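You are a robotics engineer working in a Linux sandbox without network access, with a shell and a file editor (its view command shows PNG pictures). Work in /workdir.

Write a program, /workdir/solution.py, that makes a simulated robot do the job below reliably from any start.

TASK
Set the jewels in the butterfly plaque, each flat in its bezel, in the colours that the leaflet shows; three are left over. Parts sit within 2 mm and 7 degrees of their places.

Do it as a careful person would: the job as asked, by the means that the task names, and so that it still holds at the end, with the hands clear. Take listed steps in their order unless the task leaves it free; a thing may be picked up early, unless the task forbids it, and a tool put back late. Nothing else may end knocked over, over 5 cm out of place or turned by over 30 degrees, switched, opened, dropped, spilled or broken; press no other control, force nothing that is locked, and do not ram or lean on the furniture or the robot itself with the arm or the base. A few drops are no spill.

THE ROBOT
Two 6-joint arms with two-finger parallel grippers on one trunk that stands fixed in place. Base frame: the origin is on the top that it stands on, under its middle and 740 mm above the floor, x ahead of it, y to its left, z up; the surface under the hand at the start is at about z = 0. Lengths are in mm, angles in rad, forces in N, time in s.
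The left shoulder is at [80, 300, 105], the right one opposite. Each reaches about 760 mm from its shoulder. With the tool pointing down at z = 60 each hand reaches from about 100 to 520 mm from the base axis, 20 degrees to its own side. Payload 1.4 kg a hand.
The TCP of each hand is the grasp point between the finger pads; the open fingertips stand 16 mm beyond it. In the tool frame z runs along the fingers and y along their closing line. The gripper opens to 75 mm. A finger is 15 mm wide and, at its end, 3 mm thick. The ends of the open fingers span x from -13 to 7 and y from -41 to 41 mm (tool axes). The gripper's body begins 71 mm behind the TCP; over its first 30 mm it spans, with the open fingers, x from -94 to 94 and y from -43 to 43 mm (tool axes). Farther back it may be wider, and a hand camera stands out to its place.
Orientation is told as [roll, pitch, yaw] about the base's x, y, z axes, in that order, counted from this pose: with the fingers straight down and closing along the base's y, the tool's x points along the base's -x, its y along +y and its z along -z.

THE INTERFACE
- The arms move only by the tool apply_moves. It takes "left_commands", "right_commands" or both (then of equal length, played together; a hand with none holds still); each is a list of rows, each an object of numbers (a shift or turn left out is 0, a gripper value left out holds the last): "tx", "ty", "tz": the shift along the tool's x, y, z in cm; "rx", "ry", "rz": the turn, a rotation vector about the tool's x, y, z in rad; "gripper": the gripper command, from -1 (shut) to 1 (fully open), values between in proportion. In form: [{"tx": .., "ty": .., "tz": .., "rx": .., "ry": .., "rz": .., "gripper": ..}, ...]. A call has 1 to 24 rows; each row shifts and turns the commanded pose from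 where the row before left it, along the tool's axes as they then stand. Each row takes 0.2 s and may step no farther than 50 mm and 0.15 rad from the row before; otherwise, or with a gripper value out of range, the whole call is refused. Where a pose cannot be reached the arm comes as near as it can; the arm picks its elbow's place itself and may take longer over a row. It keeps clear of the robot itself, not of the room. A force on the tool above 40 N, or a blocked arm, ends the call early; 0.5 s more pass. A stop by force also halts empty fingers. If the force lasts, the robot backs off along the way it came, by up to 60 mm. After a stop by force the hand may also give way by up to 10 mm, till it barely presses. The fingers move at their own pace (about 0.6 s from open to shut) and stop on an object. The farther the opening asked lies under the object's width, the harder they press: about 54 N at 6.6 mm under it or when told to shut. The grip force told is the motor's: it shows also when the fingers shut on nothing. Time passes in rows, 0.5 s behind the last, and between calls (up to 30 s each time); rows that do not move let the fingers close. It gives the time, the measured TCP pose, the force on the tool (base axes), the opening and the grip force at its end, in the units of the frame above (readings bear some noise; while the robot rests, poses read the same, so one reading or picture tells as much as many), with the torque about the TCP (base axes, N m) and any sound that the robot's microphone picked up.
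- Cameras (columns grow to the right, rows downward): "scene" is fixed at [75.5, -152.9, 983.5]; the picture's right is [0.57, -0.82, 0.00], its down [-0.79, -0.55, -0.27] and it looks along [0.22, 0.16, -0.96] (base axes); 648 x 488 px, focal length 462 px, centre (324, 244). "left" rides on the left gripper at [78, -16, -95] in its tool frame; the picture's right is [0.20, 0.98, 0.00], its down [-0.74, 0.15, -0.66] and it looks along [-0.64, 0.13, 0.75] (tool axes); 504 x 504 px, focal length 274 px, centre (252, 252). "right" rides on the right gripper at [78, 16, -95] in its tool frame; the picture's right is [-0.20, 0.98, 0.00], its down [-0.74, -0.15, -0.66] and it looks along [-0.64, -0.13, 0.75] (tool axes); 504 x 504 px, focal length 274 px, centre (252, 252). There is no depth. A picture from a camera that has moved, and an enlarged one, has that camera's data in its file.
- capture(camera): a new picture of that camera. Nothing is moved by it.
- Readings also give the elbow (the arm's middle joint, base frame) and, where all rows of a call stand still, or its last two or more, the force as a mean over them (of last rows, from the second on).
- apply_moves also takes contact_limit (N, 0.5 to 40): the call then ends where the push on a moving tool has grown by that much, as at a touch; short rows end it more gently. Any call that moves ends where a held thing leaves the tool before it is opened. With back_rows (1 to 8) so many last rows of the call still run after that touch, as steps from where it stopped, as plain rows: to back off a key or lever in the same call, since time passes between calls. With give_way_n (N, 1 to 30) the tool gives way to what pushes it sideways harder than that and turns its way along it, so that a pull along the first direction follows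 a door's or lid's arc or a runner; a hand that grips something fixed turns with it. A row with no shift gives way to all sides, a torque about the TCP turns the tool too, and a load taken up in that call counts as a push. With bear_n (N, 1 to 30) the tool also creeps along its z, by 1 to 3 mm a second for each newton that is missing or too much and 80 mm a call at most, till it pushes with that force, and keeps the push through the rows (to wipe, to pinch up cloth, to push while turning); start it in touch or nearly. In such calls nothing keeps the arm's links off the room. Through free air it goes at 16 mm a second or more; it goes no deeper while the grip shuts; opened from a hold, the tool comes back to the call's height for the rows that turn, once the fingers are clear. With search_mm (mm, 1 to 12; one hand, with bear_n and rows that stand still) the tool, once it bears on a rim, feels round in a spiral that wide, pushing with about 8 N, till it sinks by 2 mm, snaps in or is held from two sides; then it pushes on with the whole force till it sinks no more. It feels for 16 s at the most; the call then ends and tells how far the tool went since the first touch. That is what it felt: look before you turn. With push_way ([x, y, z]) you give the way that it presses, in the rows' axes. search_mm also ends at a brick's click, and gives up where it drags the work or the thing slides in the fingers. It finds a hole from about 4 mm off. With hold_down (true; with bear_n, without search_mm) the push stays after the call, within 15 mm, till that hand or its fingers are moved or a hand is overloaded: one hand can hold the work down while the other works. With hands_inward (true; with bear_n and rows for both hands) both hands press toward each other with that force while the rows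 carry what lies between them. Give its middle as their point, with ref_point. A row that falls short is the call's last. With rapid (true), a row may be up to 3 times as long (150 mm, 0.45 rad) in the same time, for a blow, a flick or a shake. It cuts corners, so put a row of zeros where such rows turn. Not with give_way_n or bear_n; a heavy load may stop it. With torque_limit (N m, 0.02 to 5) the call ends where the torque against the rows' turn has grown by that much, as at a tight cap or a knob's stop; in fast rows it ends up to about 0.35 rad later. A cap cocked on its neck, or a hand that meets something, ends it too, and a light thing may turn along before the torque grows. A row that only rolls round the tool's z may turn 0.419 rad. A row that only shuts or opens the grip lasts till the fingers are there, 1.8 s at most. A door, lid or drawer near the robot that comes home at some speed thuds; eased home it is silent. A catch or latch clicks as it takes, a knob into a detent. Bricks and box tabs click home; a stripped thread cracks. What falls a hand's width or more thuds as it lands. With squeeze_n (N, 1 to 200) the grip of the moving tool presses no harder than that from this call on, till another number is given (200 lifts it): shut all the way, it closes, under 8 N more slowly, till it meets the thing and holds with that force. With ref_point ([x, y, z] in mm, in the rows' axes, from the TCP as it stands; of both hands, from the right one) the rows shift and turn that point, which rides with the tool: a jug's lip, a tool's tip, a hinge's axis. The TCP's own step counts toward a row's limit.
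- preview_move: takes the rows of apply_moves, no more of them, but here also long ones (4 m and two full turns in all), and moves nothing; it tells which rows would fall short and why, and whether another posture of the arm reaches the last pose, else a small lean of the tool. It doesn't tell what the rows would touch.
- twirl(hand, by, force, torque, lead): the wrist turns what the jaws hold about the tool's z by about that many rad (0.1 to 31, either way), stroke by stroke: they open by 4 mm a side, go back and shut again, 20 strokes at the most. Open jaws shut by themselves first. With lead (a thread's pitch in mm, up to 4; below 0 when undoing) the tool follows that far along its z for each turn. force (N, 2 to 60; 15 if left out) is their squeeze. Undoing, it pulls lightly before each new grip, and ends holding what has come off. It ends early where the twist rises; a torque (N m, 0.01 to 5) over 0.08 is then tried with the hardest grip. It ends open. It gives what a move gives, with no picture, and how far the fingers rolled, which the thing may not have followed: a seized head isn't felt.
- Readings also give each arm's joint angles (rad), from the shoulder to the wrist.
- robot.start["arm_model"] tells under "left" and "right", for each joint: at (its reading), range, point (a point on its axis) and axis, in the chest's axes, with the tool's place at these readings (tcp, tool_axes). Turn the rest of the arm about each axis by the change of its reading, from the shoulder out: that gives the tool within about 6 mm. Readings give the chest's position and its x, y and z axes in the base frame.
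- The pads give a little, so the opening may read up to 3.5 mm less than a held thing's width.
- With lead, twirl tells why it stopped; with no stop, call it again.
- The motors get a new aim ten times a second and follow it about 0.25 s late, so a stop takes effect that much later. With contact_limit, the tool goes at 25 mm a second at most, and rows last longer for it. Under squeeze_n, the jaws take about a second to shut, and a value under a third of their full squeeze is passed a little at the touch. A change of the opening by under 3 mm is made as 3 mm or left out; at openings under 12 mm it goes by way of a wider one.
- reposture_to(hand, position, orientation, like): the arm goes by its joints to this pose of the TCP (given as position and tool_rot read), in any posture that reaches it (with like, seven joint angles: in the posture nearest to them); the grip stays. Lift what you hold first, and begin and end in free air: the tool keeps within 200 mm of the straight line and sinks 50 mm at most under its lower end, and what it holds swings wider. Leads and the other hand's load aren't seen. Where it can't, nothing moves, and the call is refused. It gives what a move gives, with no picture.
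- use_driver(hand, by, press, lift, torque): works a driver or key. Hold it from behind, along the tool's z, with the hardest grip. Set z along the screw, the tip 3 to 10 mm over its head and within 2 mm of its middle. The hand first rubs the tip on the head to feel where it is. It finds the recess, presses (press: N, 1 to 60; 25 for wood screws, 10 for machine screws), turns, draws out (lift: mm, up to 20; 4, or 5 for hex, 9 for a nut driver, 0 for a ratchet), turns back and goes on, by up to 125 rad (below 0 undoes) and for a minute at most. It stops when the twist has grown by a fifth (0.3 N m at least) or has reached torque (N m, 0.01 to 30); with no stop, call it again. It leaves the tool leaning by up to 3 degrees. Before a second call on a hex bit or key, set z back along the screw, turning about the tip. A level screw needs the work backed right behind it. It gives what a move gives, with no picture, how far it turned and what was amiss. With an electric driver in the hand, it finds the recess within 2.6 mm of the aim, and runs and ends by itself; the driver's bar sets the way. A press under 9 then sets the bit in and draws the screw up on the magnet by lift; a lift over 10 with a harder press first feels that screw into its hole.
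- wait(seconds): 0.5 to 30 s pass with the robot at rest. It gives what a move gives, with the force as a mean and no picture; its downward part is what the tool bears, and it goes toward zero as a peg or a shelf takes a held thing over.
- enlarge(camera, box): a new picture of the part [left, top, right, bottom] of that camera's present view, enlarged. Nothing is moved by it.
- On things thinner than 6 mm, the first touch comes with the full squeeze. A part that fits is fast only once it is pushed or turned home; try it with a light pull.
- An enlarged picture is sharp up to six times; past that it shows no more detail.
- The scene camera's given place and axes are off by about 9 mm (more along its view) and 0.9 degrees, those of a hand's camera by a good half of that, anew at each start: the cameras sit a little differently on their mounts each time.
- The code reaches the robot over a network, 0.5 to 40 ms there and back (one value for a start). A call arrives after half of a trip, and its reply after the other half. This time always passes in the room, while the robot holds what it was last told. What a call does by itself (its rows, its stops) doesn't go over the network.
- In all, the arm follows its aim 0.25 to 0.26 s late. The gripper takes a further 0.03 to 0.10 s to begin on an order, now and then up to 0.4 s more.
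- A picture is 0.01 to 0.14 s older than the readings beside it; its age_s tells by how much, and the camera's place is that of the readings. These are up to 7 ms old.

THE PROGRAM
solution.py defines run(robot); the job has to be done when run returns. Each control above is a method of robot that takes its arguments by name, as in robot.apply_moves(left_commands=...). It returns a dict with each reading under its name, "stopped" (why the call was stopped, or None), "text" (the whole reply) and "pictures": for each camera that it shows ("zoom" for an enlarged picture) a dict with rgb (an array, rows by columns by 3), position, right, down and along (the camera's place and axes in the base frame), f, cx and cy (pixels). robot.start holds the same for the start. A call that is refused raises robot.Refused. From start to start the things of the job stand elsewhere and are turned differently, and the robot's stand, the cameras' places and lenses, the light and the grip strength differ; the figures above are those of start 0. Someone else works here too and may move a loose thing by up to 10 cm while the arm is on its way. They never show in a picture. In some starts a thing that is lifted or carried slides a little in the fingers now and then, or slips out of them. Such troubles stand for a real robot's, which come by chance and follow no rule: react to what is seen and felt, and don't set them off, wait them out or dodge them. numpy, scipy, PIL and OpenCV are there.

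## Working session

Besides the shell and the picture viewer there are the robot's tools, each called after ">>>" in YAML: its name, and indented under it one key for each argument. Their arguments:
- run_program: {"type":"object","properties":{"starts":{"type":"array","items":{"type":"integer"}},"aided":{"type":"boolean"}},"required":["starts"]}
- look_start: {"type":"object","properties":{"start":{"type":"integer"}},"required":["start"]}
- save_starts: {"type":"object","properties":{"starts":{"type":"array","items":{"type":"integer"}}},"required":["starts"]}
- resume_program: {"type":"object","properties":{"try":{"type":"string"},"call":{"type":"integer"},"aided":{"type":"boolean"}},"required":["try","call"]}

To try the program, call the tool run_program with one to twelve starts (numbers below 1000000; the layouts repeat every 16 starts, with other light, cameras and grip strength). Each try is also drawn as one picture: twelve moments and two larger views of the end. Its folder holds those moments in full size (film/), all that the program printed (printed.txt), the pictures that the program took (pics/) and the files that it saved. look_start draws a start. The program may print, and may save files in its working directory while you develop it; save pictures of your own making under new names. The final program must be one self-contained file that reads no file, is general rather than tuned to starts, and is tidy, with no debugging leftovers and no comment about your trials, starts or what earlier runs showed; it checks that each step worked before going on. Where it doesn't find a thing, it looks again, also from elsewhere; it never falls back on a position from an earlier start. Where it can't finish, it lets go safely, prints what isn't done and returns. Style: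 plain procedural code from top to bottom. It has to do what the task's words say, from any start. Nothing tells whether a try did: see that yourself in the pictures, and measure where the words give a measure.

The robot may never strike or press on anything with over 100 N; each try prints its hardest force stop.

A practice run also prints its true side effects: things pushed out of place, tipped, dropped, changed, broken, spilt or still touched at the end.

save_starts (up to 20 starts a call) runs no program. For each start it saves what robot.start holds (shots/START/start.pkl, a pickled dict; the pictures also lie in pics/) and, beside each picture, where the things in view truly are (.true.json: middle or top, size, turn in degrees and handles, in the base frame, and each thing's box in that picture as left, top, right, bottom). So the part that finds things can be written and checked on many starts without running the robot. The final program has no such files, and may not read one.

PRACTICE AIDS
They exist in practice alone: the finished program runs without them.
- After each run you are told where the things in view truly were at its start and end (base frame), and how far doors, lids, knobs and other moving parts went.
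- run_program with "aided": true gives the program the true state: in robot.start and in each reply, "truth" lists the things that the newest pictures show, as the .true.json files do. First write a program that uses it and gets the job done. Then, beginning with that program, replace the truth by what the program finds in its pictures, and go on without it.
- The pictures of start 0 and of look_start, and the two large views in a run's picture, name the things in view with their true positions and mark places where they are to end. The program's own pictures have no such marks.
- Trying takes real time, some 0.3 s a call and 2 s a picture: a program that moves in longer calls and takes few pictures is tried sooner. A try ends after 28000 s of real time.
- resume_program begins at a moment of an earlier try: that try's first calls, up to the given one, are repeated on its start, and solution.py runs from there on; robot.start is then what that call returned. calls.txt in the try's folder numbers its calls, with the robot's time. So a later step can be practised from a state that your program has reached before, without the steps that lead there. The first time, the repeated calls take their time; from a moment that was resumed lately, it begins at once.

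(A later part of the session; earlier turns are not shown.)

```bash
cd /workdir && cat src/10_models.py src/20_pictures.py src/30_plaque.py
```

```text
"""Set the jewels in the butterfly plaque, in the colours and the order of the leaflet.

Lengths are in mm and angles in rad. Poses are 4 x 4 matrices. The world frame is the base
frame, levelled on the plaque.
"""
from itertools import combinations
from types import SimpleNamespace

import cv2
import numpy as np
from scipy import ndimage
from scipy.spatial import ConvexHull, cKDTree
from scipy.spatial.transform import Rotation


# ---------------------------------------------------------------- geometry

def rot_x(a):
    return np.array([[1, 0, 0], [0, np.cos(a), -np.sin(a)], [0, np.sin(a), np.cos(a)]])


def rot_y(a):
    return np.array([[np.cos(a), 0, np.sin(a)], [0, 1, 0], [-np.sin(a), 0, np.cos(a)]])


def rot_z(a):
    return np.array([[np.cos(a), -np.sin(a), 0], [np.sin(a), np.cos(a), 0], [0, 0, 1]])


def pose(position=(0, 0, 0), axes=np.eye(3)):
    T = np.eye(4)
    T[:3, :3], T[:3, 3] = axes, position
    return T


def flat_pose(x, y, z, yaw):
    return pose((x, y, z), rot_z(yaw))


def inverse(T):
    return pose(-T[:3, :3].T @ T[:3, 3], T[:3, :3].T)


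def from_vector(v):
    """Pose from a shift and a rotation vector."""
    return pose(v[:3], cv2.Rodrigues(np.array(v[3:6], float))[0])


def to_vector(T):
    return np.r_[T[:3, 3], Rotation.from_matrix(T[:3, :3]).as_rotvec()]


def carry(T, points):
    return np.asarray(points, float) @ T[:3, :3].T + T[:3, 3]


def raised(T, height):
    return pose((0, 0, height)) @ T


def yaw_of(T):
    return np.arctan2(T[1, 0] - T[0, 1], T[0, 0] + T[1, 1])


def tilt_of(T):
    return np.arccos(np.clip(T[2, 2], -1, 1))


def levelled(T, z):
    return flat_pose(T[0, 3], T[1, 3], z, yaw_of(T))


def apart(A, B):
    """Distance of two poses as seen from above."""
    return np.linalg.norm(A[:2, 3] - B[:2, 3])


def wrapped(angle, period=2 * np.pi):
    return (angle + period / 2) % period - period / 2


def unit(v):
    return v / (np.linalg.norm(v, axis=-1, keepdims=True) + 1e-12)


def at_height(outline, z):
    return np.c_[outline, np.full(len(outline), float(z))]


def ring(T, radius, height=10.0):
    return carry(T, at_height(ellipse(8, radius, radius), height))


def points_along(lines, step):
    """Evenly spaced points of polylines, and their direction at each."""
    pairs = []
    for line in lines:
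        run_up = np.r_[0, np.cumsum(np.linalg.norm(np.diff(line, axis=0), axis=1))]
        s = np.arange(step / 2, run_up[-1], step)
        pairs.append([np.stack([np.interp(s + d, run_up, c) for c in line.T], -1) for d in (-0.05, 0.05)])
    before, after = (np.vstack(part) for part in zip(*pairs))
    return (before + after) / 2, unit(after - before)


def closed(corners):
    return np.vstack([corners, corners[:1]])


def ellipse(corners, a, b):
    t = np.arange(corners) * 2 * np.pi / corners
    return np.c_[a * np.cos(t), b * np.sin(t)]


def mirrored(half):
    """Closes the upper half of an outline with its mirror image."""
    half = np.array(half, float)
    return np.vstack([half, (half * [1, -1])[half[:, 1] > 0][::-1]])


def widened(outline, by):
    normal = unit((np.roll(outline, -1, 0) - outline)[:, ::-1] * [1, -1])
    before = np.roll(normal, 1, 0)
    return outline + by * (normal + before) / (1 + (normal * before).sum(1))[:, None]


# ---------------------------------------------------------------- the kit

JEWEL_RINGS = [(0, 0.93), (0.8, 1), (5.8, 1), (11.8, 1), (14.5, 0.82), (16.1, 0.5)]  # height and scale
FOOT_HEIGHT = 5.8  # up to here a jewel is grey
JEWEL_MIDDLE = pose((0, 0, 8))
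TIPPED = 0.5  # a jewel that leans more has to be set upright first


def make_solid(outline, rings, crown_x):
    """The corners of a faceted body, points on its edges with the faces' normals there, and patches of its faces."""
    n, top = len(outline), len(rings) - 1
    corners = np.vstack([at_height((outline - [crown_x, 0]) * s + [crown_x, 0], z) for z, s in rings])
    faces = [list(range(n))[::-1], list(range(top * n, top * n + n))]
    faces += [[k * n + i, k * n + (i + 1) % n, k * n + n + (i + 1) % n, k * n + n + i]
              for k in range(top) for i in range(n)]
    a, b, c = (corners[[face[k] for face in faces]] for k in range(3))
    normals, edges, patches = unit(np.cross(b - a, c - b)), {}, []
    for index, face in enumerate(faces):
        middle = corners[face].mean(0)
        for a, b in zip(face, face[1:] + face[:1]):
            edges.setdefault((min(a, b), max(a, b)), []).append(index)
            patches.append([(corners[a] + corners[b] + middle) / 3, np.cross(corners[a] - middle, corners[b] - middle) / 2])
    points, ways, beside = [], [], []
    for (a, b), pair in edges.items():
        count = max(1, round(np.linalg.norm(corners[b] - corners[a]) / 2))
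        points += [corners[a] + (corners[b] - corners[a]) * (k + 0.5) / count for k in range(count)]
        ways += [unit(corners[b] - corners[a])] * count
        beside += [pair] * count
    patch_points, patch_areas = np.moveaxis(np.array(patches), 1, 0)
    return SimpleNamespace(corners=corners, edge_points=np.array(points), edge_ways=np.array(ways),
                           edge_normals=normals[np.array(beside)], patch_points=patch_points, patch_areas=patch_areas)


def make_shape(name, outline, folds, grips, grip_x=0.0, crown_x=0.0):
    """A kind of jewel: whole, and its coloured top. grips lists (yaw of the hand, width) across parallel sides."""
    return SimpleNamespace(
        name=name, outline=outline, folds=folds, grip_x=grip_x, grips=[(np.radians(yaw), width) for yaw, width in grips],
        whole=make_solid(outline, JEWEL_RINGS, crown_x), top=make_solid(outline, JEWEL_RINGS[2:], crown_x))


SHAPES = {shape.name: shape for shape in [
    make_shape("round", ellipse(16, 10.5, 10.5), 16, [(11.25, 20.6)]),
    make_shape("hexagon", ellipse(6, 12.5, 12.5), 6, [(0, 21.6)]),
    make_shape("oval", ellipse(14, 16, 11), 2, [(0, 21.4)]),
    make_shape("square", mirrored([(9.5, 7.5), (7.5, 9.5), (-7.5, 9.5), (-9.5, 7.5)]), 4, [(0, 19)]),
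    make_shape("oblong", mirrored([(13.5, 5), (9.5, 9), (-9.5, 9), (-13.5, 5)]), 2, [(0, 18), (90, 27)]),
    make_shape("marquise", mirrored([(20.1, 0), (12.55, 6.05), (4.55, 8.5), (-4.55, 8.5), (-12.55, 6.05), (-20.1, 0)]),
               2, [(0, 17)]),
    make_shape("teardrop", mirrored([(25.6, 0), (14.7, 8.5), (2.3, 13.5), (-5.1, 13.5), (-11.4, 9.8), (-15, 3.55)]),
               1, [(0, 27), (180, 27)], grip_x=-1.0, crown_x=3.5)]}

TRAY_FLOOR = 4.0
PLAQUE_TOP, PLAQUE_HALF, BEZEL_HEIGHT = 20.0, np.array([135.0, 100.0]), 4.0

# The plaque's frame lies on its face, with y toward the head. Its bezels, in the order of the leaflet:
BEZELS = [("marquise", 0, -42, 90), ("oblong", 0, 8, 90), ("round", 0, 46, 90),
          ("hexagon", -100, 20, 165), ("hexagon", 100, 20, 15), ("round", -92, 66, 0), ("round", 92, 66, 0),
          ("teardrop", -53, 32, -32), ("teardrop", 53, 32, 212),
          ("square", -81, -62, 220), ("square", 81, -62, -40), ("oval", -44, -32, 220), ("oval", 44, -32, -40)]
SEATS = [flat_pose(x, y, 0, np.radians(yaw)) for _, x, y, yaw in BEZELS]

# The lines printed on its right half; the left half mirrors them.
UPPER_WING = [(13.2, 23.0), (28.6, 54.9), (29.9, 57.0), (31.6, 58.8), (34.1, 60.5), (80.3, 89.3), (84.5, 91.0),
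              (88.1, 91.4), (90.1, 91.2), (109.3, 87.6), (112.0, 86.5), (114.1, 85.1), (116.1, 83.0), (118.0, 80.1),
              (119.2, 76.8), (125.5, 25.3), (125.4, 21.8), (124.9, 19.4), (124.0, 17.1), (114.2, 2.3), (111.5, -0.7),
              (107.9, -2.9), (105.0, -3.6), (103.0, -3.8), (24.7, -2.1), (22.7, -1.7), (19.0, 0.0), (16.7, 1.8),
              (14.4, 4.5)]
LOWER_WING = [(17.1, -12.0), (19.7, -9.7), (21.4, -8.7), (24.2, -7.6), (27.3, -7.2), (65.7, -9.6), (68.6, -10.4),
              (72.1, -12.3), (100.0, -40.8), (101.3, -42.4), (102.5, -44.6), (103.3, -47.0), (103.8, -49.9),
              (102.6, -70.8), (101.4, -75.6), (99.4, -79.0), (96.5, -81.5), (94.3, -82.7), (91.1, -83.8),
              (70.0, -87.3), (65.5, -86.6), (61.1, -84.1), (27.3, -58.4), (25.5, -56.9), (23.8, -54.4),
              (23.0, -52.7), (14.1, -24.6), (13.6, -21.1), (13.9, -18.2), (15.4, -14.4), (17.1, -12.0)]
FEELER = [(3.5, 61.8), (4.6, 66.1), (6.6, 70.1), (8.8, 73.5), (11.7, 76.9), (15.7, 80.7), (19.5, 83.9), (24.4, 87.5)]
BORDER = [(0, 94.2), (123.8, 94.2), (125.9, 93.8), (127.7, 92.6), (128.9, 90.8), (129.25, 88.8), (129.25, -88.9),
          (128.9, -90.9), (127.7, -92.7), (125.9, -93.9), (123.8, -94.3), (0, -94.3)]
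PLAQUE_CORNERS = at_height(PLAQUE_HALF * [(1, 1), (-1, 1), (-1, -1), (1, -1)], 0)


def rims(outside, height):
    return [closed(carry(seat, at_height(widened(SHAPES[bezel[0]].outline, outside), height))) for bezel, seat in zip(BEZELS, SEATS)]


PRINTED = [at_height(np.array(line) * [side, 1], 0) for line in (UPPER_WING, LOWER_WING, FEELER, BORDER) for side in (1, -1)]
LINE_POINTS, LINE_WAYS = points_along(PRINTED, 2.0)
RIM_POINTS = points_along(rims(2.0, 2.0), 5.0)[0]
PLAQUE_EDGES = points_along(PRINTED + rims(0.6, 0) + rims(2, BEZEL_HEIGHT) + rims(3.6, 0)
                            + [closed(PLAQUE_CORNERS - [0, 0, depth]) for depth in (0, PLAQUE_TOP)], 1.0)

# ---------------------------------------------------------------- pictures

def project(picture, points):
    """Pixels of points that are given in the camera's frame."""
    depth = np.maximum(points[..., 2:], 1.0)
    return points[..., :2] / depth * picture["f"] + [picture["cx"] - 0.5, picture["cy"] - 0.5]


def ray_of(picture, pixels):
    flat = (np.asarray(pixels, float) - [picture["cx"] - 0.5, picture["cy"] - 0.5]) / picture["f"]
    return np.concatenate([flat, np.ones_like(flat[..., :1])], -1)


def on_level(picture, camera, pixels, z):
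    """Where the rays through pixels meet the height z."""
    rays = ray_of(picture, pixels) @ camera[:3, :3].T
    return camera[:3, 3] + rays * (z - camera[2, 3]) / np.minimum(rays[..., 2:], -1e-3)


def in_picture(picture, pixels, border=0):
    rows, columns = picture["rgb"].shape[:2]
    return ((pixels >= border) & (pixels <= [columns - 1 - border, rows - 1 - border])).all(-1)


def sample(image, pixels):
    if image.ndim == 3:
        return np.stack([sample(channel, pixels) for channel in np.moveaxis(image, 2, 0)], -1)
    return ndimage.map_coordinates(image, [pixels[..., 1], pixels[..., 0]], order=1, mode="nearest")


def blurred(image, sigma):
    return cv2.GaussianBlur(image.astype(np.float32), (0, 0), sigma)


def disc(size):
    return cv2.getStructuringElement(cv2.MORPH_ELLIPSE, (int(size) | 1, int(size) | 1))


def peaks(image, spacing, count):
    """The highest pixels of an image that lie apart, with their values."""
    rows, columns = np.indices(image.shape)
    for _ in range(count):
        row, column = np.unravel_index(image.argmax(), image.shape)
        yield np.array([column, row]), image[row, column]
        image = image * (np.hypot(rows - row, columns - column) > spacing)


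def with_colours(picture, sample_picture):
    """Adds the colours as complex numbers: the angle is the hue, the size the saturation.

    The colour cast is taken from a wide picture of the same camera, most of which is grey."""
    grey = blurred(sample_picture["rgb"], 2).reshape(-1, 3)[::7] + 2
    grey = grey[(grey.max(1) < 240) & (grey.mean(1) > 30)]
    rgb = blurred(picture["rgb"], 0.8) / np.median(grey / grey.mean(1, keepdims=True), 0)
    return dict(picture, colours=2 * rgb @ np.exp(2j * np.pi / 3 * np.arange(3)) / (rgb.sum(-1) + 15))


def take_picture(robot, camera, around=None, least=84):
    """The whole view of a camera, or the part of it that holds some of its pixels."""
    wide = robot.start["pictures"][camera]
    if around is None:
        return with_colours(robot.capture(camera=camera)["pictures"][camera], wide)
    size = np.array(wide["rgb"].shape[1::-1])
    low, high = np.min(around, 0), np.max(around, 0)
    half = size / 2 * np.clip(max(np.maximum(high - low, least) / size), 1 / 6, 1)
    middle = np.clip((low + high) / 2, half, size - half)
    box = [int(round(v)) for v in (*(middle - half), *(middle + half))]
    return with_colours(robot.enlarge(camera=camera, box=box)["pictures"]["zoom"], wide)


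def picture_of(robot, camera, points, least=84):
    """An enlarged picture of points that are given in the camera's frame."""
    return take_picture(robot, camera, project(robot.start["pictures"][camera], np.array(points)), least)


def behind_fingers(fingers, points):
    """Which points, given in the camera's frame, are hidden by the fingers."""
    hidden = np.zeros(len(points), bool)
    for part in fingers:
        planes = ConvexHull(part).equations
        slope, room = points @ planes[:, :3].T, 0.5 - planes[:, 3]
        reach = room / np.where(abs(slope) < 1e-9, 1e-9, slope)
        hidden |= np.where(slope < 0, reach, 0).max(1) < np.minimum(np.where(slope >= 0, reach, 1).min(1), 1)
    return hidden


def search_pose(score, spread, first=3000, rounds=(1, 0.45, 0.2, 0.1, 0.05)):
    """Random search, from coarse to fine, for the small motion with the best score(motions, coarseness)."""
    random, best = np.random.default_rng(0), np.zeros((1, 6))
    for coarseness in rounds:
        count = first if coarseness == rounds[0] else first // 3
        motions = best[random.integers(len(best), size=count)] + random.normal(size=(count, 6)) * spread * coarseness
        motions[:len(best)] = best
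        best = motions[np.argsort(-score(motions, coarseness))[:25]]
    return from_vector(best[0])


def moved_points(motions, points):
    turns = Rotation.from_rotvec(motions[:, 3:]).as_matrix()
    return np.einsum("nij,pj->npi", turns, points, optimize=True) + motions[:, None, :3]


def fit_pose(picture, X, points, pixels, normals, weights, tolerance, prior, spread):
    """Moves the pose X (in the camera's frame) till points of the thing fall on the lines found for them.

    Returns the pose and the remaining errors in pixels."""
    for _ in range(4):
        seen = carry(X, points)
        errors = ((project(picture, seen) - pixels) * normals).sum(1)
        slope = np.c_[normals, -(normals * seen[:, :2]).sum(1) / seen[:, 2]] * picture["f"] / seen[:, 2:] @ X[:3, :3]
        jacobian = np.c_[slope, np.cross(points, slope)]
        weighted = jacobian.T * weights / (1 + (errors / tolerance) ** 2) ** 2
        information = weighted @ jacobian + np.diag(spread ** -2.0)
        X = X @ from_vector(-np.linalg.solve(information, weighted @ errors + to_vector(inverse(prior) @ X) / spread ** 2))
    return X, errors


# ---------------------------------------------------------------- seeing the plaque

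def plaque_corners(margin=0):
    return PLAQUE_CORNERS + margin * np.sign(PLAQUE_CORNERS)


def blue_level(picture):
    """Gold rims and printed lines are dark in the blue channel."""
    return np.log(blurred(picture["rgb"][..., 2], 0.6) + 8)


def guess_plaque(picture, camera):
    """Rough pose of the plaque, wherever it lies in a picture."""
    cell, half = 2.5, 70
    x, y = np.meshgrid(np.arange(-50, 650, cell), np.arange(-550, 700, cell))
    pixels = project(picture, carry(inverse(camera), np.stack([x, y, np.full_like(x, PLAQUE_TOP)], -1)))
    top, shown = sample(blurred(picture["rgb"], 0.5), pixels) + 10, in_picture(picture, pixels)
    top[~shown] = np.median(top[shown], 0)
    brightness = np.log(top.mean(-1))
    pinkness = np.clip(np.log(top[..., 0] * top[..., 2] / top[..., 1] ** 2), -0.3, 0.3) * (brightness > np.median(brightness))
    lines = np.minimum(cv2.morphologyEx(np.log(top[..., 2]), cv2.MORPH_BLACKHAT, disc(5)), 0.4)
    views = [blurred(view, 1.0) for view in (brightness, pinkness, lines)]
    best = (-np.inf, None)
    for yaw in np.radians(np.arange(0, 360, 4)):
        def cells(points):
            return (np.array(points)[:, :2] @ rot_z(yaw)[:2, :2].T / cell + half).round().astype(np.int32)
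        drawn = np.zeros((3, 2 * half + 1, 2 * half + 1), np.float32)
        cv2.fillPoly(drawn[0], [cells(plaque_corners())], 1)
        for side in (1, -1):
            cv2.fillPoly(drawn[1], [cells(np.array(UPPER_WING) * [side, 1])], 1)
            cv2.fillPoly(drawn[1], [cells(np.array(LOWER_WING) * [side, 1])], -1)
        drawn[2][tuple(cells(LINE_POINTS).T[::-1])] = 0.5
        drawn[2][tuple(cells(RIM_POINTS).T[::-1])] = 2
        match = sum(cv2.matchTemplate(view, blurred(part, 1.0), cv2.TM_CCOEFF_NORMED) for view, part in zip(views, drawn))
        row, column = np.unravel_index(match.argmax(), match.shape)
        if match.max() > best[0]:
            best = (match.max(), flat_pose(x[0, column + half], y[row + half, 0], PLAQUE_TOP, yaw))
    return best[1]


def catch_plaque(picture, X, spread):
    """Brings a pose of the plaque, which is off by about spread, near to what the picture shows."""
    pivot = pose(on_level(picture, inverse(X), np.array(picture["rgb"].shape[1::-1]) * [0.5, 0.35], 0).clip(-100, 100))
    scale = picture["f"] / np.linalg.norm((X @ pivot)[:3, 3])
    rgb = blurred(picture["rgb"], 1.0)
    marks = (cv2.morphologyEx(blue_level(picture), cv2.MORPH_BLACKHAT, disc(8 * scale + 2)) > 0.25) & (rgb[..., 0] > 1.15 * rgb[..., 2])
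    distance = cv2.distanceTransform((~marks).astype(np.uint8), cv2.DIST_L2, 3) / scale
    points = np.vstack([LINE_POINTS[::3], RIM_POINTS]) - pivot[:3, 3]

    def score(motions, coarseness):
        pixels = project(picture, carry(X @ pivot, moved_points(motions, points))).round().astype(int)
        inside = in_picture(picture, pixels)
        gap = distance[pixels[..., 1] * inside, pixels[..., 0] * inside] / (1.5 + 0.7 * spread[0] * coarseness)
        return (inside * np.maximum(0.55 - gap, -0.15)).sum(1)

    return X @ pivot @ search_pose(score, np.array(spread)) @ inverse(pivot)


def track_plaque(picture, X, fingers):
    """Fits the printed lines. Returns the plaque's pose in the camera's frame, or None if they do not fit."""
    level, prior = blue_level(picture), X
    for reach in (3.0, 2.0, 1.2, 0.8):
        seen = carry(X, LINE_POINTS)
        pixels = project(picture, seen)
        use = in_picture(picture, pixels, 4) & (seen[:, 2] > 30) & ~behind_fingers(fingers, seen)
        if use.sum() < 40:
            return None
        points, ways, pixels = LINE_POINTS[use], LINE_WAYS[use], pixels[use]
        normals = unit(project(picture, carry(X, points + ways)) - pixels)[:, ::-1] * [1, -1]
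        across = project(picture, carry(X, points + ways[:, [1, 0, 2]] * [1, -1, 0])) - pixels
        scale = abs((across * normals).sum(1))
        width = np.maximum(1.1 * scale, 2.0)[:, None]
        offsets = np.linspace(-1, 1, 49) * (reach + 0.6) * width
        left, inner_left, inner_right, right = (
            sample(level, pixels[:, None] + normals[:, None] * (offsets + k * width)[..., None]) for k in (-1, -0.2, 0.2, 1))
        line, beside = (inner_left + inner_right) / 2, np.minimum(left, right)
        peak = np.where(abs(offsets) <= reach * width, beside - line, -1).argmax(1)[:, None]
        line_peak, beside_peak, offset_peak = (np.take_along_axis(a, peak, 1) for a in (line, beside, offsets))
        ink = np.maximum((np.exp(line_peak) + np.exp(beside_peak)) / 2 - np.exp(line), 0) * (abs(offsets - offset_peak) < width)
        found = (beside_peak - line_peak)[:, 0] > 0.1
        pixels = pixels + normals * ((ink * offsets).sum(1) / (ink.sum(1) + 1e-9))[:, None]
        X, errors = fit_pose(picture, X, points, pixels, normals, found * 2.0, reach * np.median(width) / 2.5,
                             prior, np.r_[50, 50, 50, 0.1, 0.1, 0.3])
    matched = found & (abs(errors) < 0.3 * width[:, 0])
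    telling = scale ** 2 * (abs(points[:, :2]) < PLAQUE_HALF - 7).all(1)  # the border also fits the wrong way round
    return X if matched.sum() >= 100 and telling @ matched > 0.55 * telling.sum() else None
```

```bash
cd /workdir && cat src/40_jewels.py src/50_arms.py
```

```text
# ---------------------------------------------------------------- seeing jewels

def hue_gap(a, b):
    return abs(wrapped(a - b))


def likeness(picture, hue):
    """From 0 to 1: how much each pixel has the colour of a jewel."""
    turned = picture["colours"] * np.exp(-1j * hue)
    return np.clip((turned.real - 1.5 * abs(turned.imag) - 0.08) / 0.17, 0, 1)


def coloured_blobs(picture, least_width, saturation=0.2):
    """Compact patches of one strong colour, each with its hue, middle and convex outline in pixels."""
    colours = picture["colours"]
    mask = (abs(colours) > saturation) & (picture["rgb"].max(-1) > 14)
    for axis in (0, 1):
        mask &= abs(np.angle(colours * np.roll(colours, 1, axis).conj())) < 0.3
    mask = cv2.morphologyEx(mask.astype(np.uint8), cv2.MORPH_OPEN, disc(max(least_width, 3)))
    labels, blobs = ndimage.label(mask)[0], []
    for label, box in enumerate(ndimage.find_objects(labels), 1):
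        inside = labels[box] == label
        pixels = (np.argwhere(inside) + [box[0].start, box[1].start])[:, ::-1].astype(np.float32)
        outline = cv2.convexHull(pixels)[:, 0]
        if len(pixels) > 0.6 * cv2.contourArea(outline) > 0:
            blobs.append(SimpleNamespace(hue=np.angle(colours[box][inside].mean()), middle=pixels.mean(0), outline=outline))
    return blobs


def jewel_spots(picture, camera):
    """Blobs on the table that are about as large as a jewel."""
    middle = on_level(picture, camera, np.array(picture["rgb"].shape[1::-1]) * [0.5, 0.4], TRAY_FLOOR)
    spots = []
    for blob in coloured_blobs(picture, 4.5 * picture["f"] / np.linalg.norm(middle - camera[:3, 3])):
        blob.place = on_level(picture, camera, blob.middle, TRAY_FLOOR + 11)
        area = cv2.contourArea(on_level(picture, camera, blob.outline, TRAY_FLOOR + 11)[:, :2].astype(np.float32))
        if 70 < area < 1800 and 60 < blob.place[0] < 600 and abs(blob.place[1]) < 660:
            spots.append(blob)
    return spots


def match_outline(picture, camera, blob, shape, floor):
    """The level pose of a shape that explains a blob best. Returns the misfit in mm, the shape and the pose."""
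    ways = ellipse(32, 1, 1)
    basis = np.c_[ways, np.ones(len(ways))]
    place = on_level(picture, camera, blob.middle, floor + 10)
    scale = picture["f"] / carry(inverse(camera), place)[2]
    yaws = np.arange(0, 2 * np.pi / shape.folds, 0.06)
    corners = np.array([carry(flat_pose(*place[:2], floor, yaw), shape.top.corners) for yaw in yaws])
    gaps = (blob.outline @ ways.T).max(0) - (project(picture, carry(inverse(camera), corners)) @ ways.T).max(1)
    shifts = np.linalg.lstsq(basis, gaps.T, rcond=None)[0].T
    misfits = np.hypot((gaps - shifts @ basis.T).std(1), 0.3 * (shifts[:, 2] + 0.7)) / scale
    k = misfits.argmin()
    x, y, _ = on_level(picture, camera, blob.middle + shifts[k, :2], floor + 10)
    return misfits[k], shape, flat_pose(x, y, floor, yaws[k])


def jewel_edges(picture, solid, X, fingers):
    """Points on the visible edges, their pixels, the outward normals there, and which lie on the outline."""
    facing = (solid.edge_normals * unit(inverse(X)[:3, 3] - solid.edge_points)[:, None]).sum(-1)
    seen = carry(X, solid.edge_points)
    pixels = project(picture, seen)
    use = (facing.max(1) > 0.1) & (abs(facing).min(1) > 0.06) & in_picture(picture, pixels, 3) & ~behind_fingers(fingers, seen)
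    points, pixels = solid.edge_points[use], pixels[use]
    normals = unit(project(picture, carry(X, points + solid.edge_ways[use])) - pixels)[:, ::-1] * [1, -1]
    outward = ((pixels - project(picture, carry(X, [0, 0, 10]))) * normals).sum(1)
    return points, pixels, normals * np.where(outward < 0, -1, 1)[:, None], facing[use].min(1) < 0


def find_edges(picture):
    """Sharp edges as complex numbers of size 1, whose angle is twice that of their normal."""
    level = np.sqrt(blurred(picture["rgb"], 1.1) + 4)
    across, down = (cv2.Sobel(level, cv2.CV_32F, *order) * 100 for order in ((1, 0), (0, 1)))
    noise = np.median(np.hypot(across, down).max(-1))
    edges = cv2.Canny(across.astype(np.int16), down.astype(np.int16), 2.5 * noise + 15, 4.5 * noise + 30, L2gradient=True) > 0
    return edges * np.exp(1j * np.angle(((across + 1j * down) ** 2).sum(-1)))


def edge_distances(picture):
    """For each of twelve directions, how many pixels away the next edge of about that direction is."""
    edges = find_edges(picture)
    return np.array([cv2.distanceTransform(((edges * np.exp(-1j * k * np.pi / 6)).real < 0.8).astype(np.uint8), cv2.DIST_L2, 3)
                     for k in range(12)])


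def catch_jewel(picture, solid, hue, X, spread, fingers):
    """Brings a pose of a jewel, which is off by about spread, near to the edges and the colour in the picture."""
    pivot, scale = pose((0, 0, 10)), picture["f"] / X[2, 3]
    points, _, normals, outline = jewel_edges(picture, solid, X, fingers)
    if outline.sum() < 5:
        return X
    ways = np.round(np.arctan2(normals[:, 1], normals[:, 0]) * 12 / np.pi).astype(int) % 12
    distances, like = edge_distances(picture) / scale, likeness(picture, hue)
    last = np.array(like.shape[::-1]) - 1

    def score(motions, coarseness):
        pixels = project(picture, carry(X @ pivot, moved_points(motions, points - pivot[:3, 3])))
        on, beyond = (np.clip(p.round().astype(int), 0, last) for p in (pixels, pixels[:, outline] + normals[outline] * 1.5 * scale))
        edges = np.maximum(1 - distances[ways, on[..., 1], on[..., 0]] / (0.35 + 1.6 * coarseness), 0).mean(1)
        colour = like[on[..., 1], on[..., 0]].mean(1) - like[beyond[..., 1], beyond[..., 0]].mean(1)
        return edges + (0.15 + 0.5 * coarseness) * colour - 0.004 * ((motions / spread) ** 2).sum(1)

    return X @ pivot @ search_pose(score, spread, 2400, (1, 0.5, 0.25, 0.12, 0.06)) @ inverse(pivot)


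def track_jewel(picture, solid, hue, X, spread, fingers):
    """Fits a jewel's facets from a pose X in the camera's frame. Returns the pose and how well it fits, from 0 to 1."""
    prior, scale, rgb = X, picture["f"] / X[2, 3], blurred(picture["rgb"], 0.8)
    for reach in (0.8, 0.6, 0.4, 0.3):
        points, pixels, normals, _ = jewel_edges(picture, solid, X, fingers)
        if len(points) < 25:
            return 0.0, prior
        offsets = np.arange(-reach * scale - 2, reach * scale + 2.01, 0.5)
        profile = sum(sample(rgb, pixels[:, None] + normals[:, None] * offsets[:, None] + k * scale * normals[:, None, ::-1] * [1, -1])
                      for k in (-0.35, 0, 0.35)) / 3
        change = np.linalg.norm(profile[:, 3:] - profile[:, :-3], axis=-1)
        peak = change[:, 1:-1].argmax(1)[:, None]
        before, top, after = (np.take_along_axis(change, peak + k, 1)[:, 0] for k in range(3))
        shift = offsets[peak[:, 0]] + 1.25 + 0.25 * (after - before) / np.maximum(2 * top - before - after, 1e-6)
        strength = np.clip(top / (3 + 0.08 * profile.max(-1).mean(1)) - 0.5, 0, 1) * (top >= np.maximum(before, after))
        X, errors = fit_pose(picture, X, points, pixels + normals * (shift * (strength > 0))[:, None], normals,
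                             strength * (6 / scale) ** 2, max(reach * scale / 2, 0.7), prior, spread)
    coloured = points[:, 2] > FOOT_HEIGHT - 0.1
    colour = (sample(likeness(picture, hue), pixels[coloured]).sum() + 0.1 * (~coloured).sum()) / (0.25 * coloured.sum() + 0.1)
    return np.mean(strength * np.exp(-(errors / (0.3 + 0.07 * scale)) ** 2)) * min(colour, 1), X


def find_jewel(picture, solid, hue, X, spread, fingers):
    """The best fit of a jewel that lies within about spread of X, in the camera's frame."""
    tries = [track_jewel(picture, solid, hue, X, spread, fingers)]
    for factor in (1, 0.5, 1.5, 1):
        start = tries[-1][1] if len(tries) > 3 else X
        tries.append(track_jewel(picture, solid, hue, catch_jewel(picture, solid, hue, start, spread * factor, fingers), spread, fingers))
        tries.sort(key=lambda fit: fit[0])
        if tries[-1][0] > 0.45:
            break
    return tries[-1]


def tumble_score(picture, solid, hue, X):
    """Rates motions of a jewel about its middle, which lies at X in the camera's frame with z upward.

    It goes by edges and by colour, and by how low the jewel would rest."""
    scale, eye = picture["f"] / X[2, 3], unit(inverse(X)[:3, 3])
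    distances, like = edge_distances(picture) / scale, likeness(picture, hue)
    rows, columns = np.indices(like.shape)
    middle = project(picture, X[:3, 3])
    coloured_area = like[np.hypot(columns - middle[0], rows - middle[1]) < 16 * scale].sum() / scale ** 2
    e, p = (np.random.default_rng(0).permutation(len(points))[:130] for points in (solid.edge_points, solid.patch_points))
    share = len(solid.patch_points) / len(p)
    sharp = (np.prod(solid.edge_normals[e], 1).sum(1) < 0.8) | (abs(solid.edge_points[e, 2] - FOOT_HEIGHT) < 0.1)
    coloured = solid.patch_points[p, 2] > FOOT_HEIGHT

    def pixels_of(motions, points):
        return project(picture, carry(X, moved_points(motions, points - JEWEL_MIDDLE[:3, 3])))

    def at(image, pixels):
        return image[tuple(np.moveaxis(np.clip(pixels.round().astype(int), 0, np.array(like.shape[::-1]) - 1), -1, 0)[::-1])]

    def score(motions, coarseness):
        toward = Rotation.from_rotvec(-motions[:, 3:]).apply(eye)
        facing = np.einsum("nk,psk->snp", toward, solid.edge_normals[e], optimize=True)
        weights = (facing.max(0) > 0.1) * np.where(sharp | (facing.min(0) < 0), 1, 0.3)
        pixels = pixels_of(motions, solid.edge_points[e])
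        along = pixels_of(motions, solid.edge_points[e] + solid.edge_ways[e]) - pixels
        ways = np.round(np.arctan2(along[..., 0], -along[..., 1]) * 12 / np.pi).astype(int) % 12
        on = np.clip(pixels.round().astype(int), 0, np.array(like.shape[::-1]) - 1)
        edges = (weights * np.maximum(1 - distances[ways, on[..., 1], on[..., 0]] / (0.4 + 2.5 * coarseness), 0)).sum(1) / weights.sum(1)
        areas = np.maximum(toward @ solid.patch_areas[p].T, 0) * share
        shown = areas * at(like, pixels_of(motions, solid.patch_points[p]))
        colour = (shown @ np.where(coloured, 2, -1)) / (areas @ coloured + coloured_area + 40)
        height = -moved_points(motions * [0, 0, 0, 1, 1, 1], solid.corners - JEWEL_MIDDLE[:3, 3])[..., 2].min(1)
        return edges + (0.3 + 0.4 * coarseness) * colour - 0.07 * np.clip(height - 13.5, 0, 2.5)

    return score


def find_tumbled(picture, solid, hue, X, fingers):
    """The best fit of a jewel that lies any way up, with its middle near X in the camera's frame."""
    random, eye, score = np.random.default_rng(0), unit(inverse(X)[:3, 3]), tumble_score(picture, solid, hue, X)
    shifts = random.normal(size=(16000, 3)) * 5
    motions = np.c_[shifts - eye * shifts[:, 2:] / eye[2], Rotation.random(len(shifts), random_state=0).as_rotvec()]
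    motions = motions[np.argsort(-np.concatenate([score(part, 1) for part in np.array_split(motions, 8)]))]
    for keep, coarseness in ((400, 0.8), (200, 0.6), (100, 0.45), (60, 0.3), (30, 0.2), (16, 0.1)):
        changes = random.normal(size=(keep, 3600 // keep, 6)) * np.r_[3.5, 3.5, 0, 0.3, 0.3, 0.3] * coarseness
        changes[:, 0] = 0
        tries = motions[:keep, None] + changes
        scores = score(tries.reshape(-1, 6), coarseness).reshape(keep, -1)
        motions = tries[np.arange(keep), scores.argmax(1)][np.argsort(-scores.max(1))]
    fits = [track_jewel(picture, solid, hue, X @ from_vector(motion) @ inverse(JEWEL_MIDDLE), np.r_[3, 3, 3, 0.2, 0.2, 0.2], fingers)
            for motion in motions]
    ratings = score(np.array([to_vector(inverse(X) @ fit[1] @ JEWEL_MIDDLE) for fit in fits]), 0.1)
    return max((((rating + fit) / 2, found) for rating, (fit, found) in zip(ratings, fits)), key=lambda fit: fit[0])


def odd_pixels(picture, scale, plaque, bodies, count):
    """Pixels where edges of many directions lie together, other than those of the plaque and of known convex bodies.

    The plaque's pose and the bodies' corners are given in the camera's frame."""
    edges, known = find_edges(picture), np.zeros(picture["rgb"].shape[:2], np.uint8)
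    for body in bodies:
        if body[:, 2].max() > 30:
            cv2.fillConvexPoly(known, cv2.convexHull(project(picture, body).clip(-1e4, 1e4).astype(np.int32)), 1)
    edges[cv2.dilate(known, disc(9 * scale)) > 0] = 0
    pixels, beyond = (project(picture, carry(plaque, PLAQUE_EDGES[0] + k * PLAQUE_EDGES[1])) for k in (0, 1))
    normals = -(unit(beyond - pixels) @ [1, 1j]) ** 2
    rows, columns = np.nonzero(edges)
    gaps = cKDTree(np.c_[pixels / 3.5 / scale, normals.real, normals.imag]).query(
        np.c_[np.c_[columns, rows] / 3.5 / scale, edges[rows, columns].real, edges[rows, columns].imag])[0]
    edges[rows[gaps < 1], columns[gaps < 1]] = 0
    size, real, imaginary = (blurred(part, 11 * scale) for part in (abs(edges), edges.real, edges.imag))
    oddness = (size - np.hypot(real, imaginary)) * scale
    pixels = np.argwhere(edges)[:, ::-1]
    for pixel, height in peaks(oddness - 2 * blurred(oddness, 25 * scale), 28 * scale, count):
        near = pixels[np.linalg.norm(pixels - pixel, axis=1) < 27 * scale]
        if height > 0.01 and len(near):
            yield near.mean(0)


# ---------------------------------------------------------------- the arms
# A hand's frame lies between its fingertips, with z up the fingers and y along their closing line.
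# The joints are: turn, shoulder, elbow, wrist pitch, wrist roll, hand turn.

SHOULDERS = {"left": np.array([60.0, 300.0, 105.0]), "right": np.array([60.0, -300.0, 105.0])}
UPPER_ARM, FOREARM, WRIST, FINGERTIPS = 264.0, np.array([245.0, 0.0, 60.0]), 74.0, np.array([-41.5, 0.0, -182.3])
JOINT_LOW = np.array([-2.58, -1.536, -1.535, -3.106, -1.536, -2.059])
JOINT_HIGH = np.array([2.58, 2.059, 1.483, -0.035, 1.536, 2.059])
ELBOW_STRETCHED = -1.0  # beyond this, a few millimetres more are out of reach
JOINT_FRICTION = np.array([5.0, 8.0, 8.0, 5.0, 5.5, 6.0]) / 1000  # how far a sliding joint trails its command
JOINT_GIVE = np.array([4.0, 2.0, 2.0, 4.0, 3.0, 2.5]) / 1000  # the motion over which that builds up
TCP = pose((-2.5, 0, 16), np.diag([-1.0, 1.0, -1.0]))
CAMERA_MOUNTS = {side: pose((-80.5, -16 * sign, 111), rot_z(np.pi / 2 + 0.2043 * sign) @ rot_x(2.425))
                 for side, sign in (("left", 1), ("right", -1))}
FINGER_SECTIONS = [(0, -5, 5, 3), (22, -7, 15, 6.5), (62, -12, 32, 22)]  # height, from x, to x, thickness
MAX_OPENING = 75.0
CAMERA_POINT, BODY_POINT, WRIST_POINT = (-80.5, 0, 111), (0, 0, 87), (41.5, 0, 200)
CAMERA_CLEAR = 100.0  # of the arm's foot

# What the readings don't tell: the pose of the arm's foot, offsets and sag of its joints, the camera's seat.
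MODEL_SPREAD = np.r_[35, 35, 6, 0.025, 0.025, 0.08, 0.001, 0.015, 0.015, 0.06, 0.05, 0.06, [0.01] * 6, [5] * 3, [0.01] * 3]


class Setback(Exception):
    """A step did not work; the job goes on from a fresh look."""


def forward(q):
    turn = rot_z(q[0])
    pitch = turn @ rot_y(q[1] + q[2] + q[3])
    wrist = turn @ ([20, 0, 0] + rot_y(q[1])[:, 2] * UPPER_ARM + rot_y(q[1] + q[2]) @ FOREARM) - pitch[:, 2] * WRIST
    axes = pitch @ rot_x(q[4]) @ rot_z(q[5])
    return pose(wrist + axes @ FINGERTIPS, axes)


def backward(T):
    """Joints for a pose of the hand; they are not finite where it lies out of reach."""
    wrist = T[:3, 3] - T[:3, :3] @ FINGERTIPS
    turn = np.arctan2(wrist[1], wrist[0])
    axes = rot_z(-turn) @ T[:3, :3]
    pitch = np.arctan2(axes[0, 2], axes[2, 2])
    out, up = np.hypot(*wrist[:2]) - 20 + WRIST * np.sin(pitch), wrist[2] + WRIST * np.cos(pitch)
    forearm = np.linalg.norm(FOREARM)
    cosine = (out ** 2 + up ** 2 - UPPER_ARM ** 2 - forearm ** 2) / (2 * UPPER_ARM * forearm)
    bend = np.arccos(cosine) if abs(cosine) < 1 else np.nan
    shoulder = np.arctan2(out, up) - np.arctan2(forearm * np.sin(bend), UPPER_ARM + forearm * np.cos(bend))
    elbow = bend - np.arctan2(FOREARM[0], FOREARM[2])
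    return np.array([turn, shoulder, elbow, pitch - shoulder - elbow, -np.arcsin(axes[1, 2]), np.arctan2(axes[1, 0], axes[1, 1])])


def joint_margin(q):
    return np.minimum(q - JOINT_LOW, JOINT_HIGH - q).min() if np.isfinite(q).all() else -1.0


def read_hand(reply, side):
    axes = Rotation.from_euler("xyz", reply[side + "_tool_rot"]).as_matrix() @ TCP[:3, :3]
    return pose(reply[side + "_position"], axes) @ inverse(TCP)


def read_joints(reply, side):
    return backward(pose(-SHOULDERS[side]) @ read_hand(reply, side))


def make_arm(robot, side):
    joints = read_joints(robot.start, side)
    return SimpleNamespace(
        robot=robot, side=side, outward=np.sign(SHOULDERS[side][1]), joints=joints, command=joints, droop=np.zeros(6),
        opening=robot.start[side + "_width"], force=0.0, held=None, parked=False)


def joint_errors(model, q):
    return model[6:12] + model[12:18] * [q[0], np.sin(q[1]), np.cos(q[1] + q[2]), np.sin(q[1:4].sum()), q[4], q[5]]


def foot_of(arm, model):
    return pose(SHOULDERS[arm.side]) @ from_vector(model[:6])


def hand_of(arm, model=None):
    model = arm.model if model is None else model
    return foot_of(arm, model) @ forward(arm.joints + joint_errors(model, arm.joints))


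def mount_of(arm, model=None):
    return CAMERA_MOUNTS[arm.side] @ from_vector((arm.model if model is None else model)[18:])


def camera_of(arm):
    return hand_of(arm) @ mount_of(arm)


def joints_for(arm, hand):
    true = backward(inverse(foot_of(arm, arm.model)) @ hand)
    return true - joint_errors(arm.model, true - joint_errors(arm.model, true))


def fingers_of(arm):
    """The fingers and the gripper's body as convex parts in the camera's frame."""
    sections = [[[(x, side * (arm.opening / 2 + y), height) for x in (near, far) for y in (0, thickness)]
                 for height, near, far, thickness in FINGER_SECTIONS] for side in (1, -1)]
    parts = [finger[k] + finger[k + 1] for finger in sections for k in range(len(finger) - 1)]
    body = [(x, y, z) for x in (-14, 40) for y in (-62, 62) for z in (62, 110)]
    return [carry(inverse(mount_of(arm)), part) for part in parts + [body]]


def learn(arm, misfit, noise):
    """Updates the arm's model by an observation, unless it is too surprising. The true model has no misfit."""
    model, doubt = arm.model, arm.doubt
    for _ in range(2):
        now = misfit(model)
        slopes = np.array([misfit(model + step) - now for step in np.diag(MODEL_SPREAD * 1e-4)]).T / (MODEL_SPREAD * 1e-4)
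        weight = np.linalg.inv(slopes @ doubt @ slopes.T + np.diag(noise ** 2))
        surprise = now + slopes @ (arm.model - model)
        model = arm.model - doubt @ slopes.T @ weight @ surprise
    if surprise @ weight @ surprise > 45:
        return False
    arm.model, arm.doubt = model, doubt - doubt @ slopes.T @ weight @ slopes @ doubt
    arm.doubt[:18, :18] += np.diag((0.01 * MODEL_SPREAD[:18]) ** 2)
    return True


def rows_between(a, b):
    """Rows that lead the tool from one joint command to another."""
    step = to_vector(inverse(forward(a) @ TCP) @ forward(b) @ TCP)
    if np.linalg.norm(step[:3]) > 48 or np.linalg.norm(step[3:]) > 0.145:
        return rows_between(a, (a + b) / 2) + rows_between((a + b) / 2, b)
    return [dict(zip(("tx", "ty", "tz", "rx", "ry", "rz"), (step / [10, 10, 10, 1, 1, 1]).tolist()))]


def send(arm, rows, **options):
    """Plays rows and takes the readings. A stop leaves the command where the arm stands."""
    for first in range(0, len(rows), 24):
        try:
            reply = arm.robot.apply_moves(**{arm.side + "_commands": rows[first:first + 24]}, **options)
        except arm.robot.Refused as refusal:
            arm.command = arm.joints
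            raise Setback(f"the {arm.side} arm refused a move: {refusal}")
        arm.joints, arm.opening = read_joints(reply, arm.side), reply[arm.side + "_width"]
        arm.force = np.linalg.norm(reply[arm.side + "_wrist_force"])
        if reply["stopped"] or "out of reach" in reply["text"]:
            arm.command = arm.joints
            raise Setback(f"the {arm.side} arm stopped: {reply['stopped'] or 'out of reach'}")


def from_foot(hand, point):
    """How far a point of the hand lies from the arm's first axis. The hand's pose is told from the shoulder."""
    return np.linalg.norm(carry(hand, point)[:2])


def joint_path(start, goal, step):
    """Joints from start to goal. The height changes evenly, the camera passes clear of the foot, and the end is gentle."""
    a, b = forward(start), forward(goal)
    length = max(np.linalg.norm(b[:3, 3] - a[:3, 3]), 200 * abs(goal - start).max(), 250 * abs(goal - start)[[0, 5]].sum())
    count = int(length / step) + 1
    shares = np.r_[np.arange(1, count) / count, [1 - 0.25 / count] * int(length > 8), 1]
    path, clear = [], min(CAMERA_CLEAR, from_foot(a, CAMERA_POINT), from_foot(b, CAMERA_POINT))
    for share in shares:
        q = start + (goal - start) * share
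        hand = forward(q)
        hand[2, 3] = a[2, 3] + (b[2, 3] - a[2, 3]) * share
        hand[:2, 3] += unit(hand[:2, 3]) * 1.3 * max(clear - from_foot(hand, CAMERA_POINT), 0)
        path.append(backward(hand) if joint_margin(backward(hand)) > 0.03 else q)
    return path


def dragged(drag, before, q):
    """How far friction holds the joints back once they have moved. The shoulder rubs harder when it leans out."""
    friction = JOINT_FRICTION * [1, 1 + max(np.sin(q[1]), 0), 1, 1, 1, 1]
    drag = np.clip(drag, -friction, friction)
    return drag + (np.sign(q - before) * friction - drag) * (1 - np.exp(-abs(q - before) / JOINT_GIVE))


def move(arm, hand, step=30.0, touching=False):
    """Moves the hand to a pose. The commands lead by what friction and weight hold each joint back.

    A free move also measures the weight's share; a hand that is touching something cannot."""
    goal = joints_for(arm, hand)
    if joint_margin(goal) < 0.02:
        raise Setback(f"the {arm.side} arm cannot reach the place")
    path = [arm.joints] + joint_path(arm.joints, goal, step)
    commands, drag = [arm.command], arm.command - arm.joints - arm.droop
    for before, q in zip(path, path[1:]):
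        drag = dragged(drag, before, q)
        commands.append(np.clip(q + arm.droop + drag, JOINT_LOW + 0.005, JOINT_HIGH - 0.005))
    arm.command, arm.parked = commands[-1], False
    send(arm, [row for a, b in zip(commands, commands[1:]) for row in rows_between(a, b)])
    if not touching:
        lag = arm.command - arm.joints - arm.droop
        surprise = lag - dragged(lag, path[max(len(path) - 3, 0)], arm.joints)
        arm.droop = arm.droop + surprise * np.clip(abs(surprise).max() / 0.04, 0.25, 0.8)


def settle(arm, hand, within=1.5, step=30.0):
    """Moves till the readings show the hand near a pose. It does not push on where something is in the way."""
    droop, errors = arm.droop, []
    for attempt in range(5):
        move(arm, hand, step)
        errors.append(hand_of(arm)[:3, 3] - hand[:3, 3])
        if np.linalg.norm(errors[-1]) < within + 0.25 * attempt:
            break
        stuck = attempt == 4 and np.linalg.norm(np.ptp(errors, axis=0)) < 3 and np.linalg.norm(errors[-1]) > 3.5
        if stuck or attempt > 0 and arm.force > 7:
            arm.droop = droop
            raise Setback(f"something is in the {arm.side} hand's way")


def set_fingers(arm, opening, **options):
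    send(arm, [{"gripper": float(np.clip(2 * opening / MAX_OPENING - 1, -1, 1))}, {}], **options)
```

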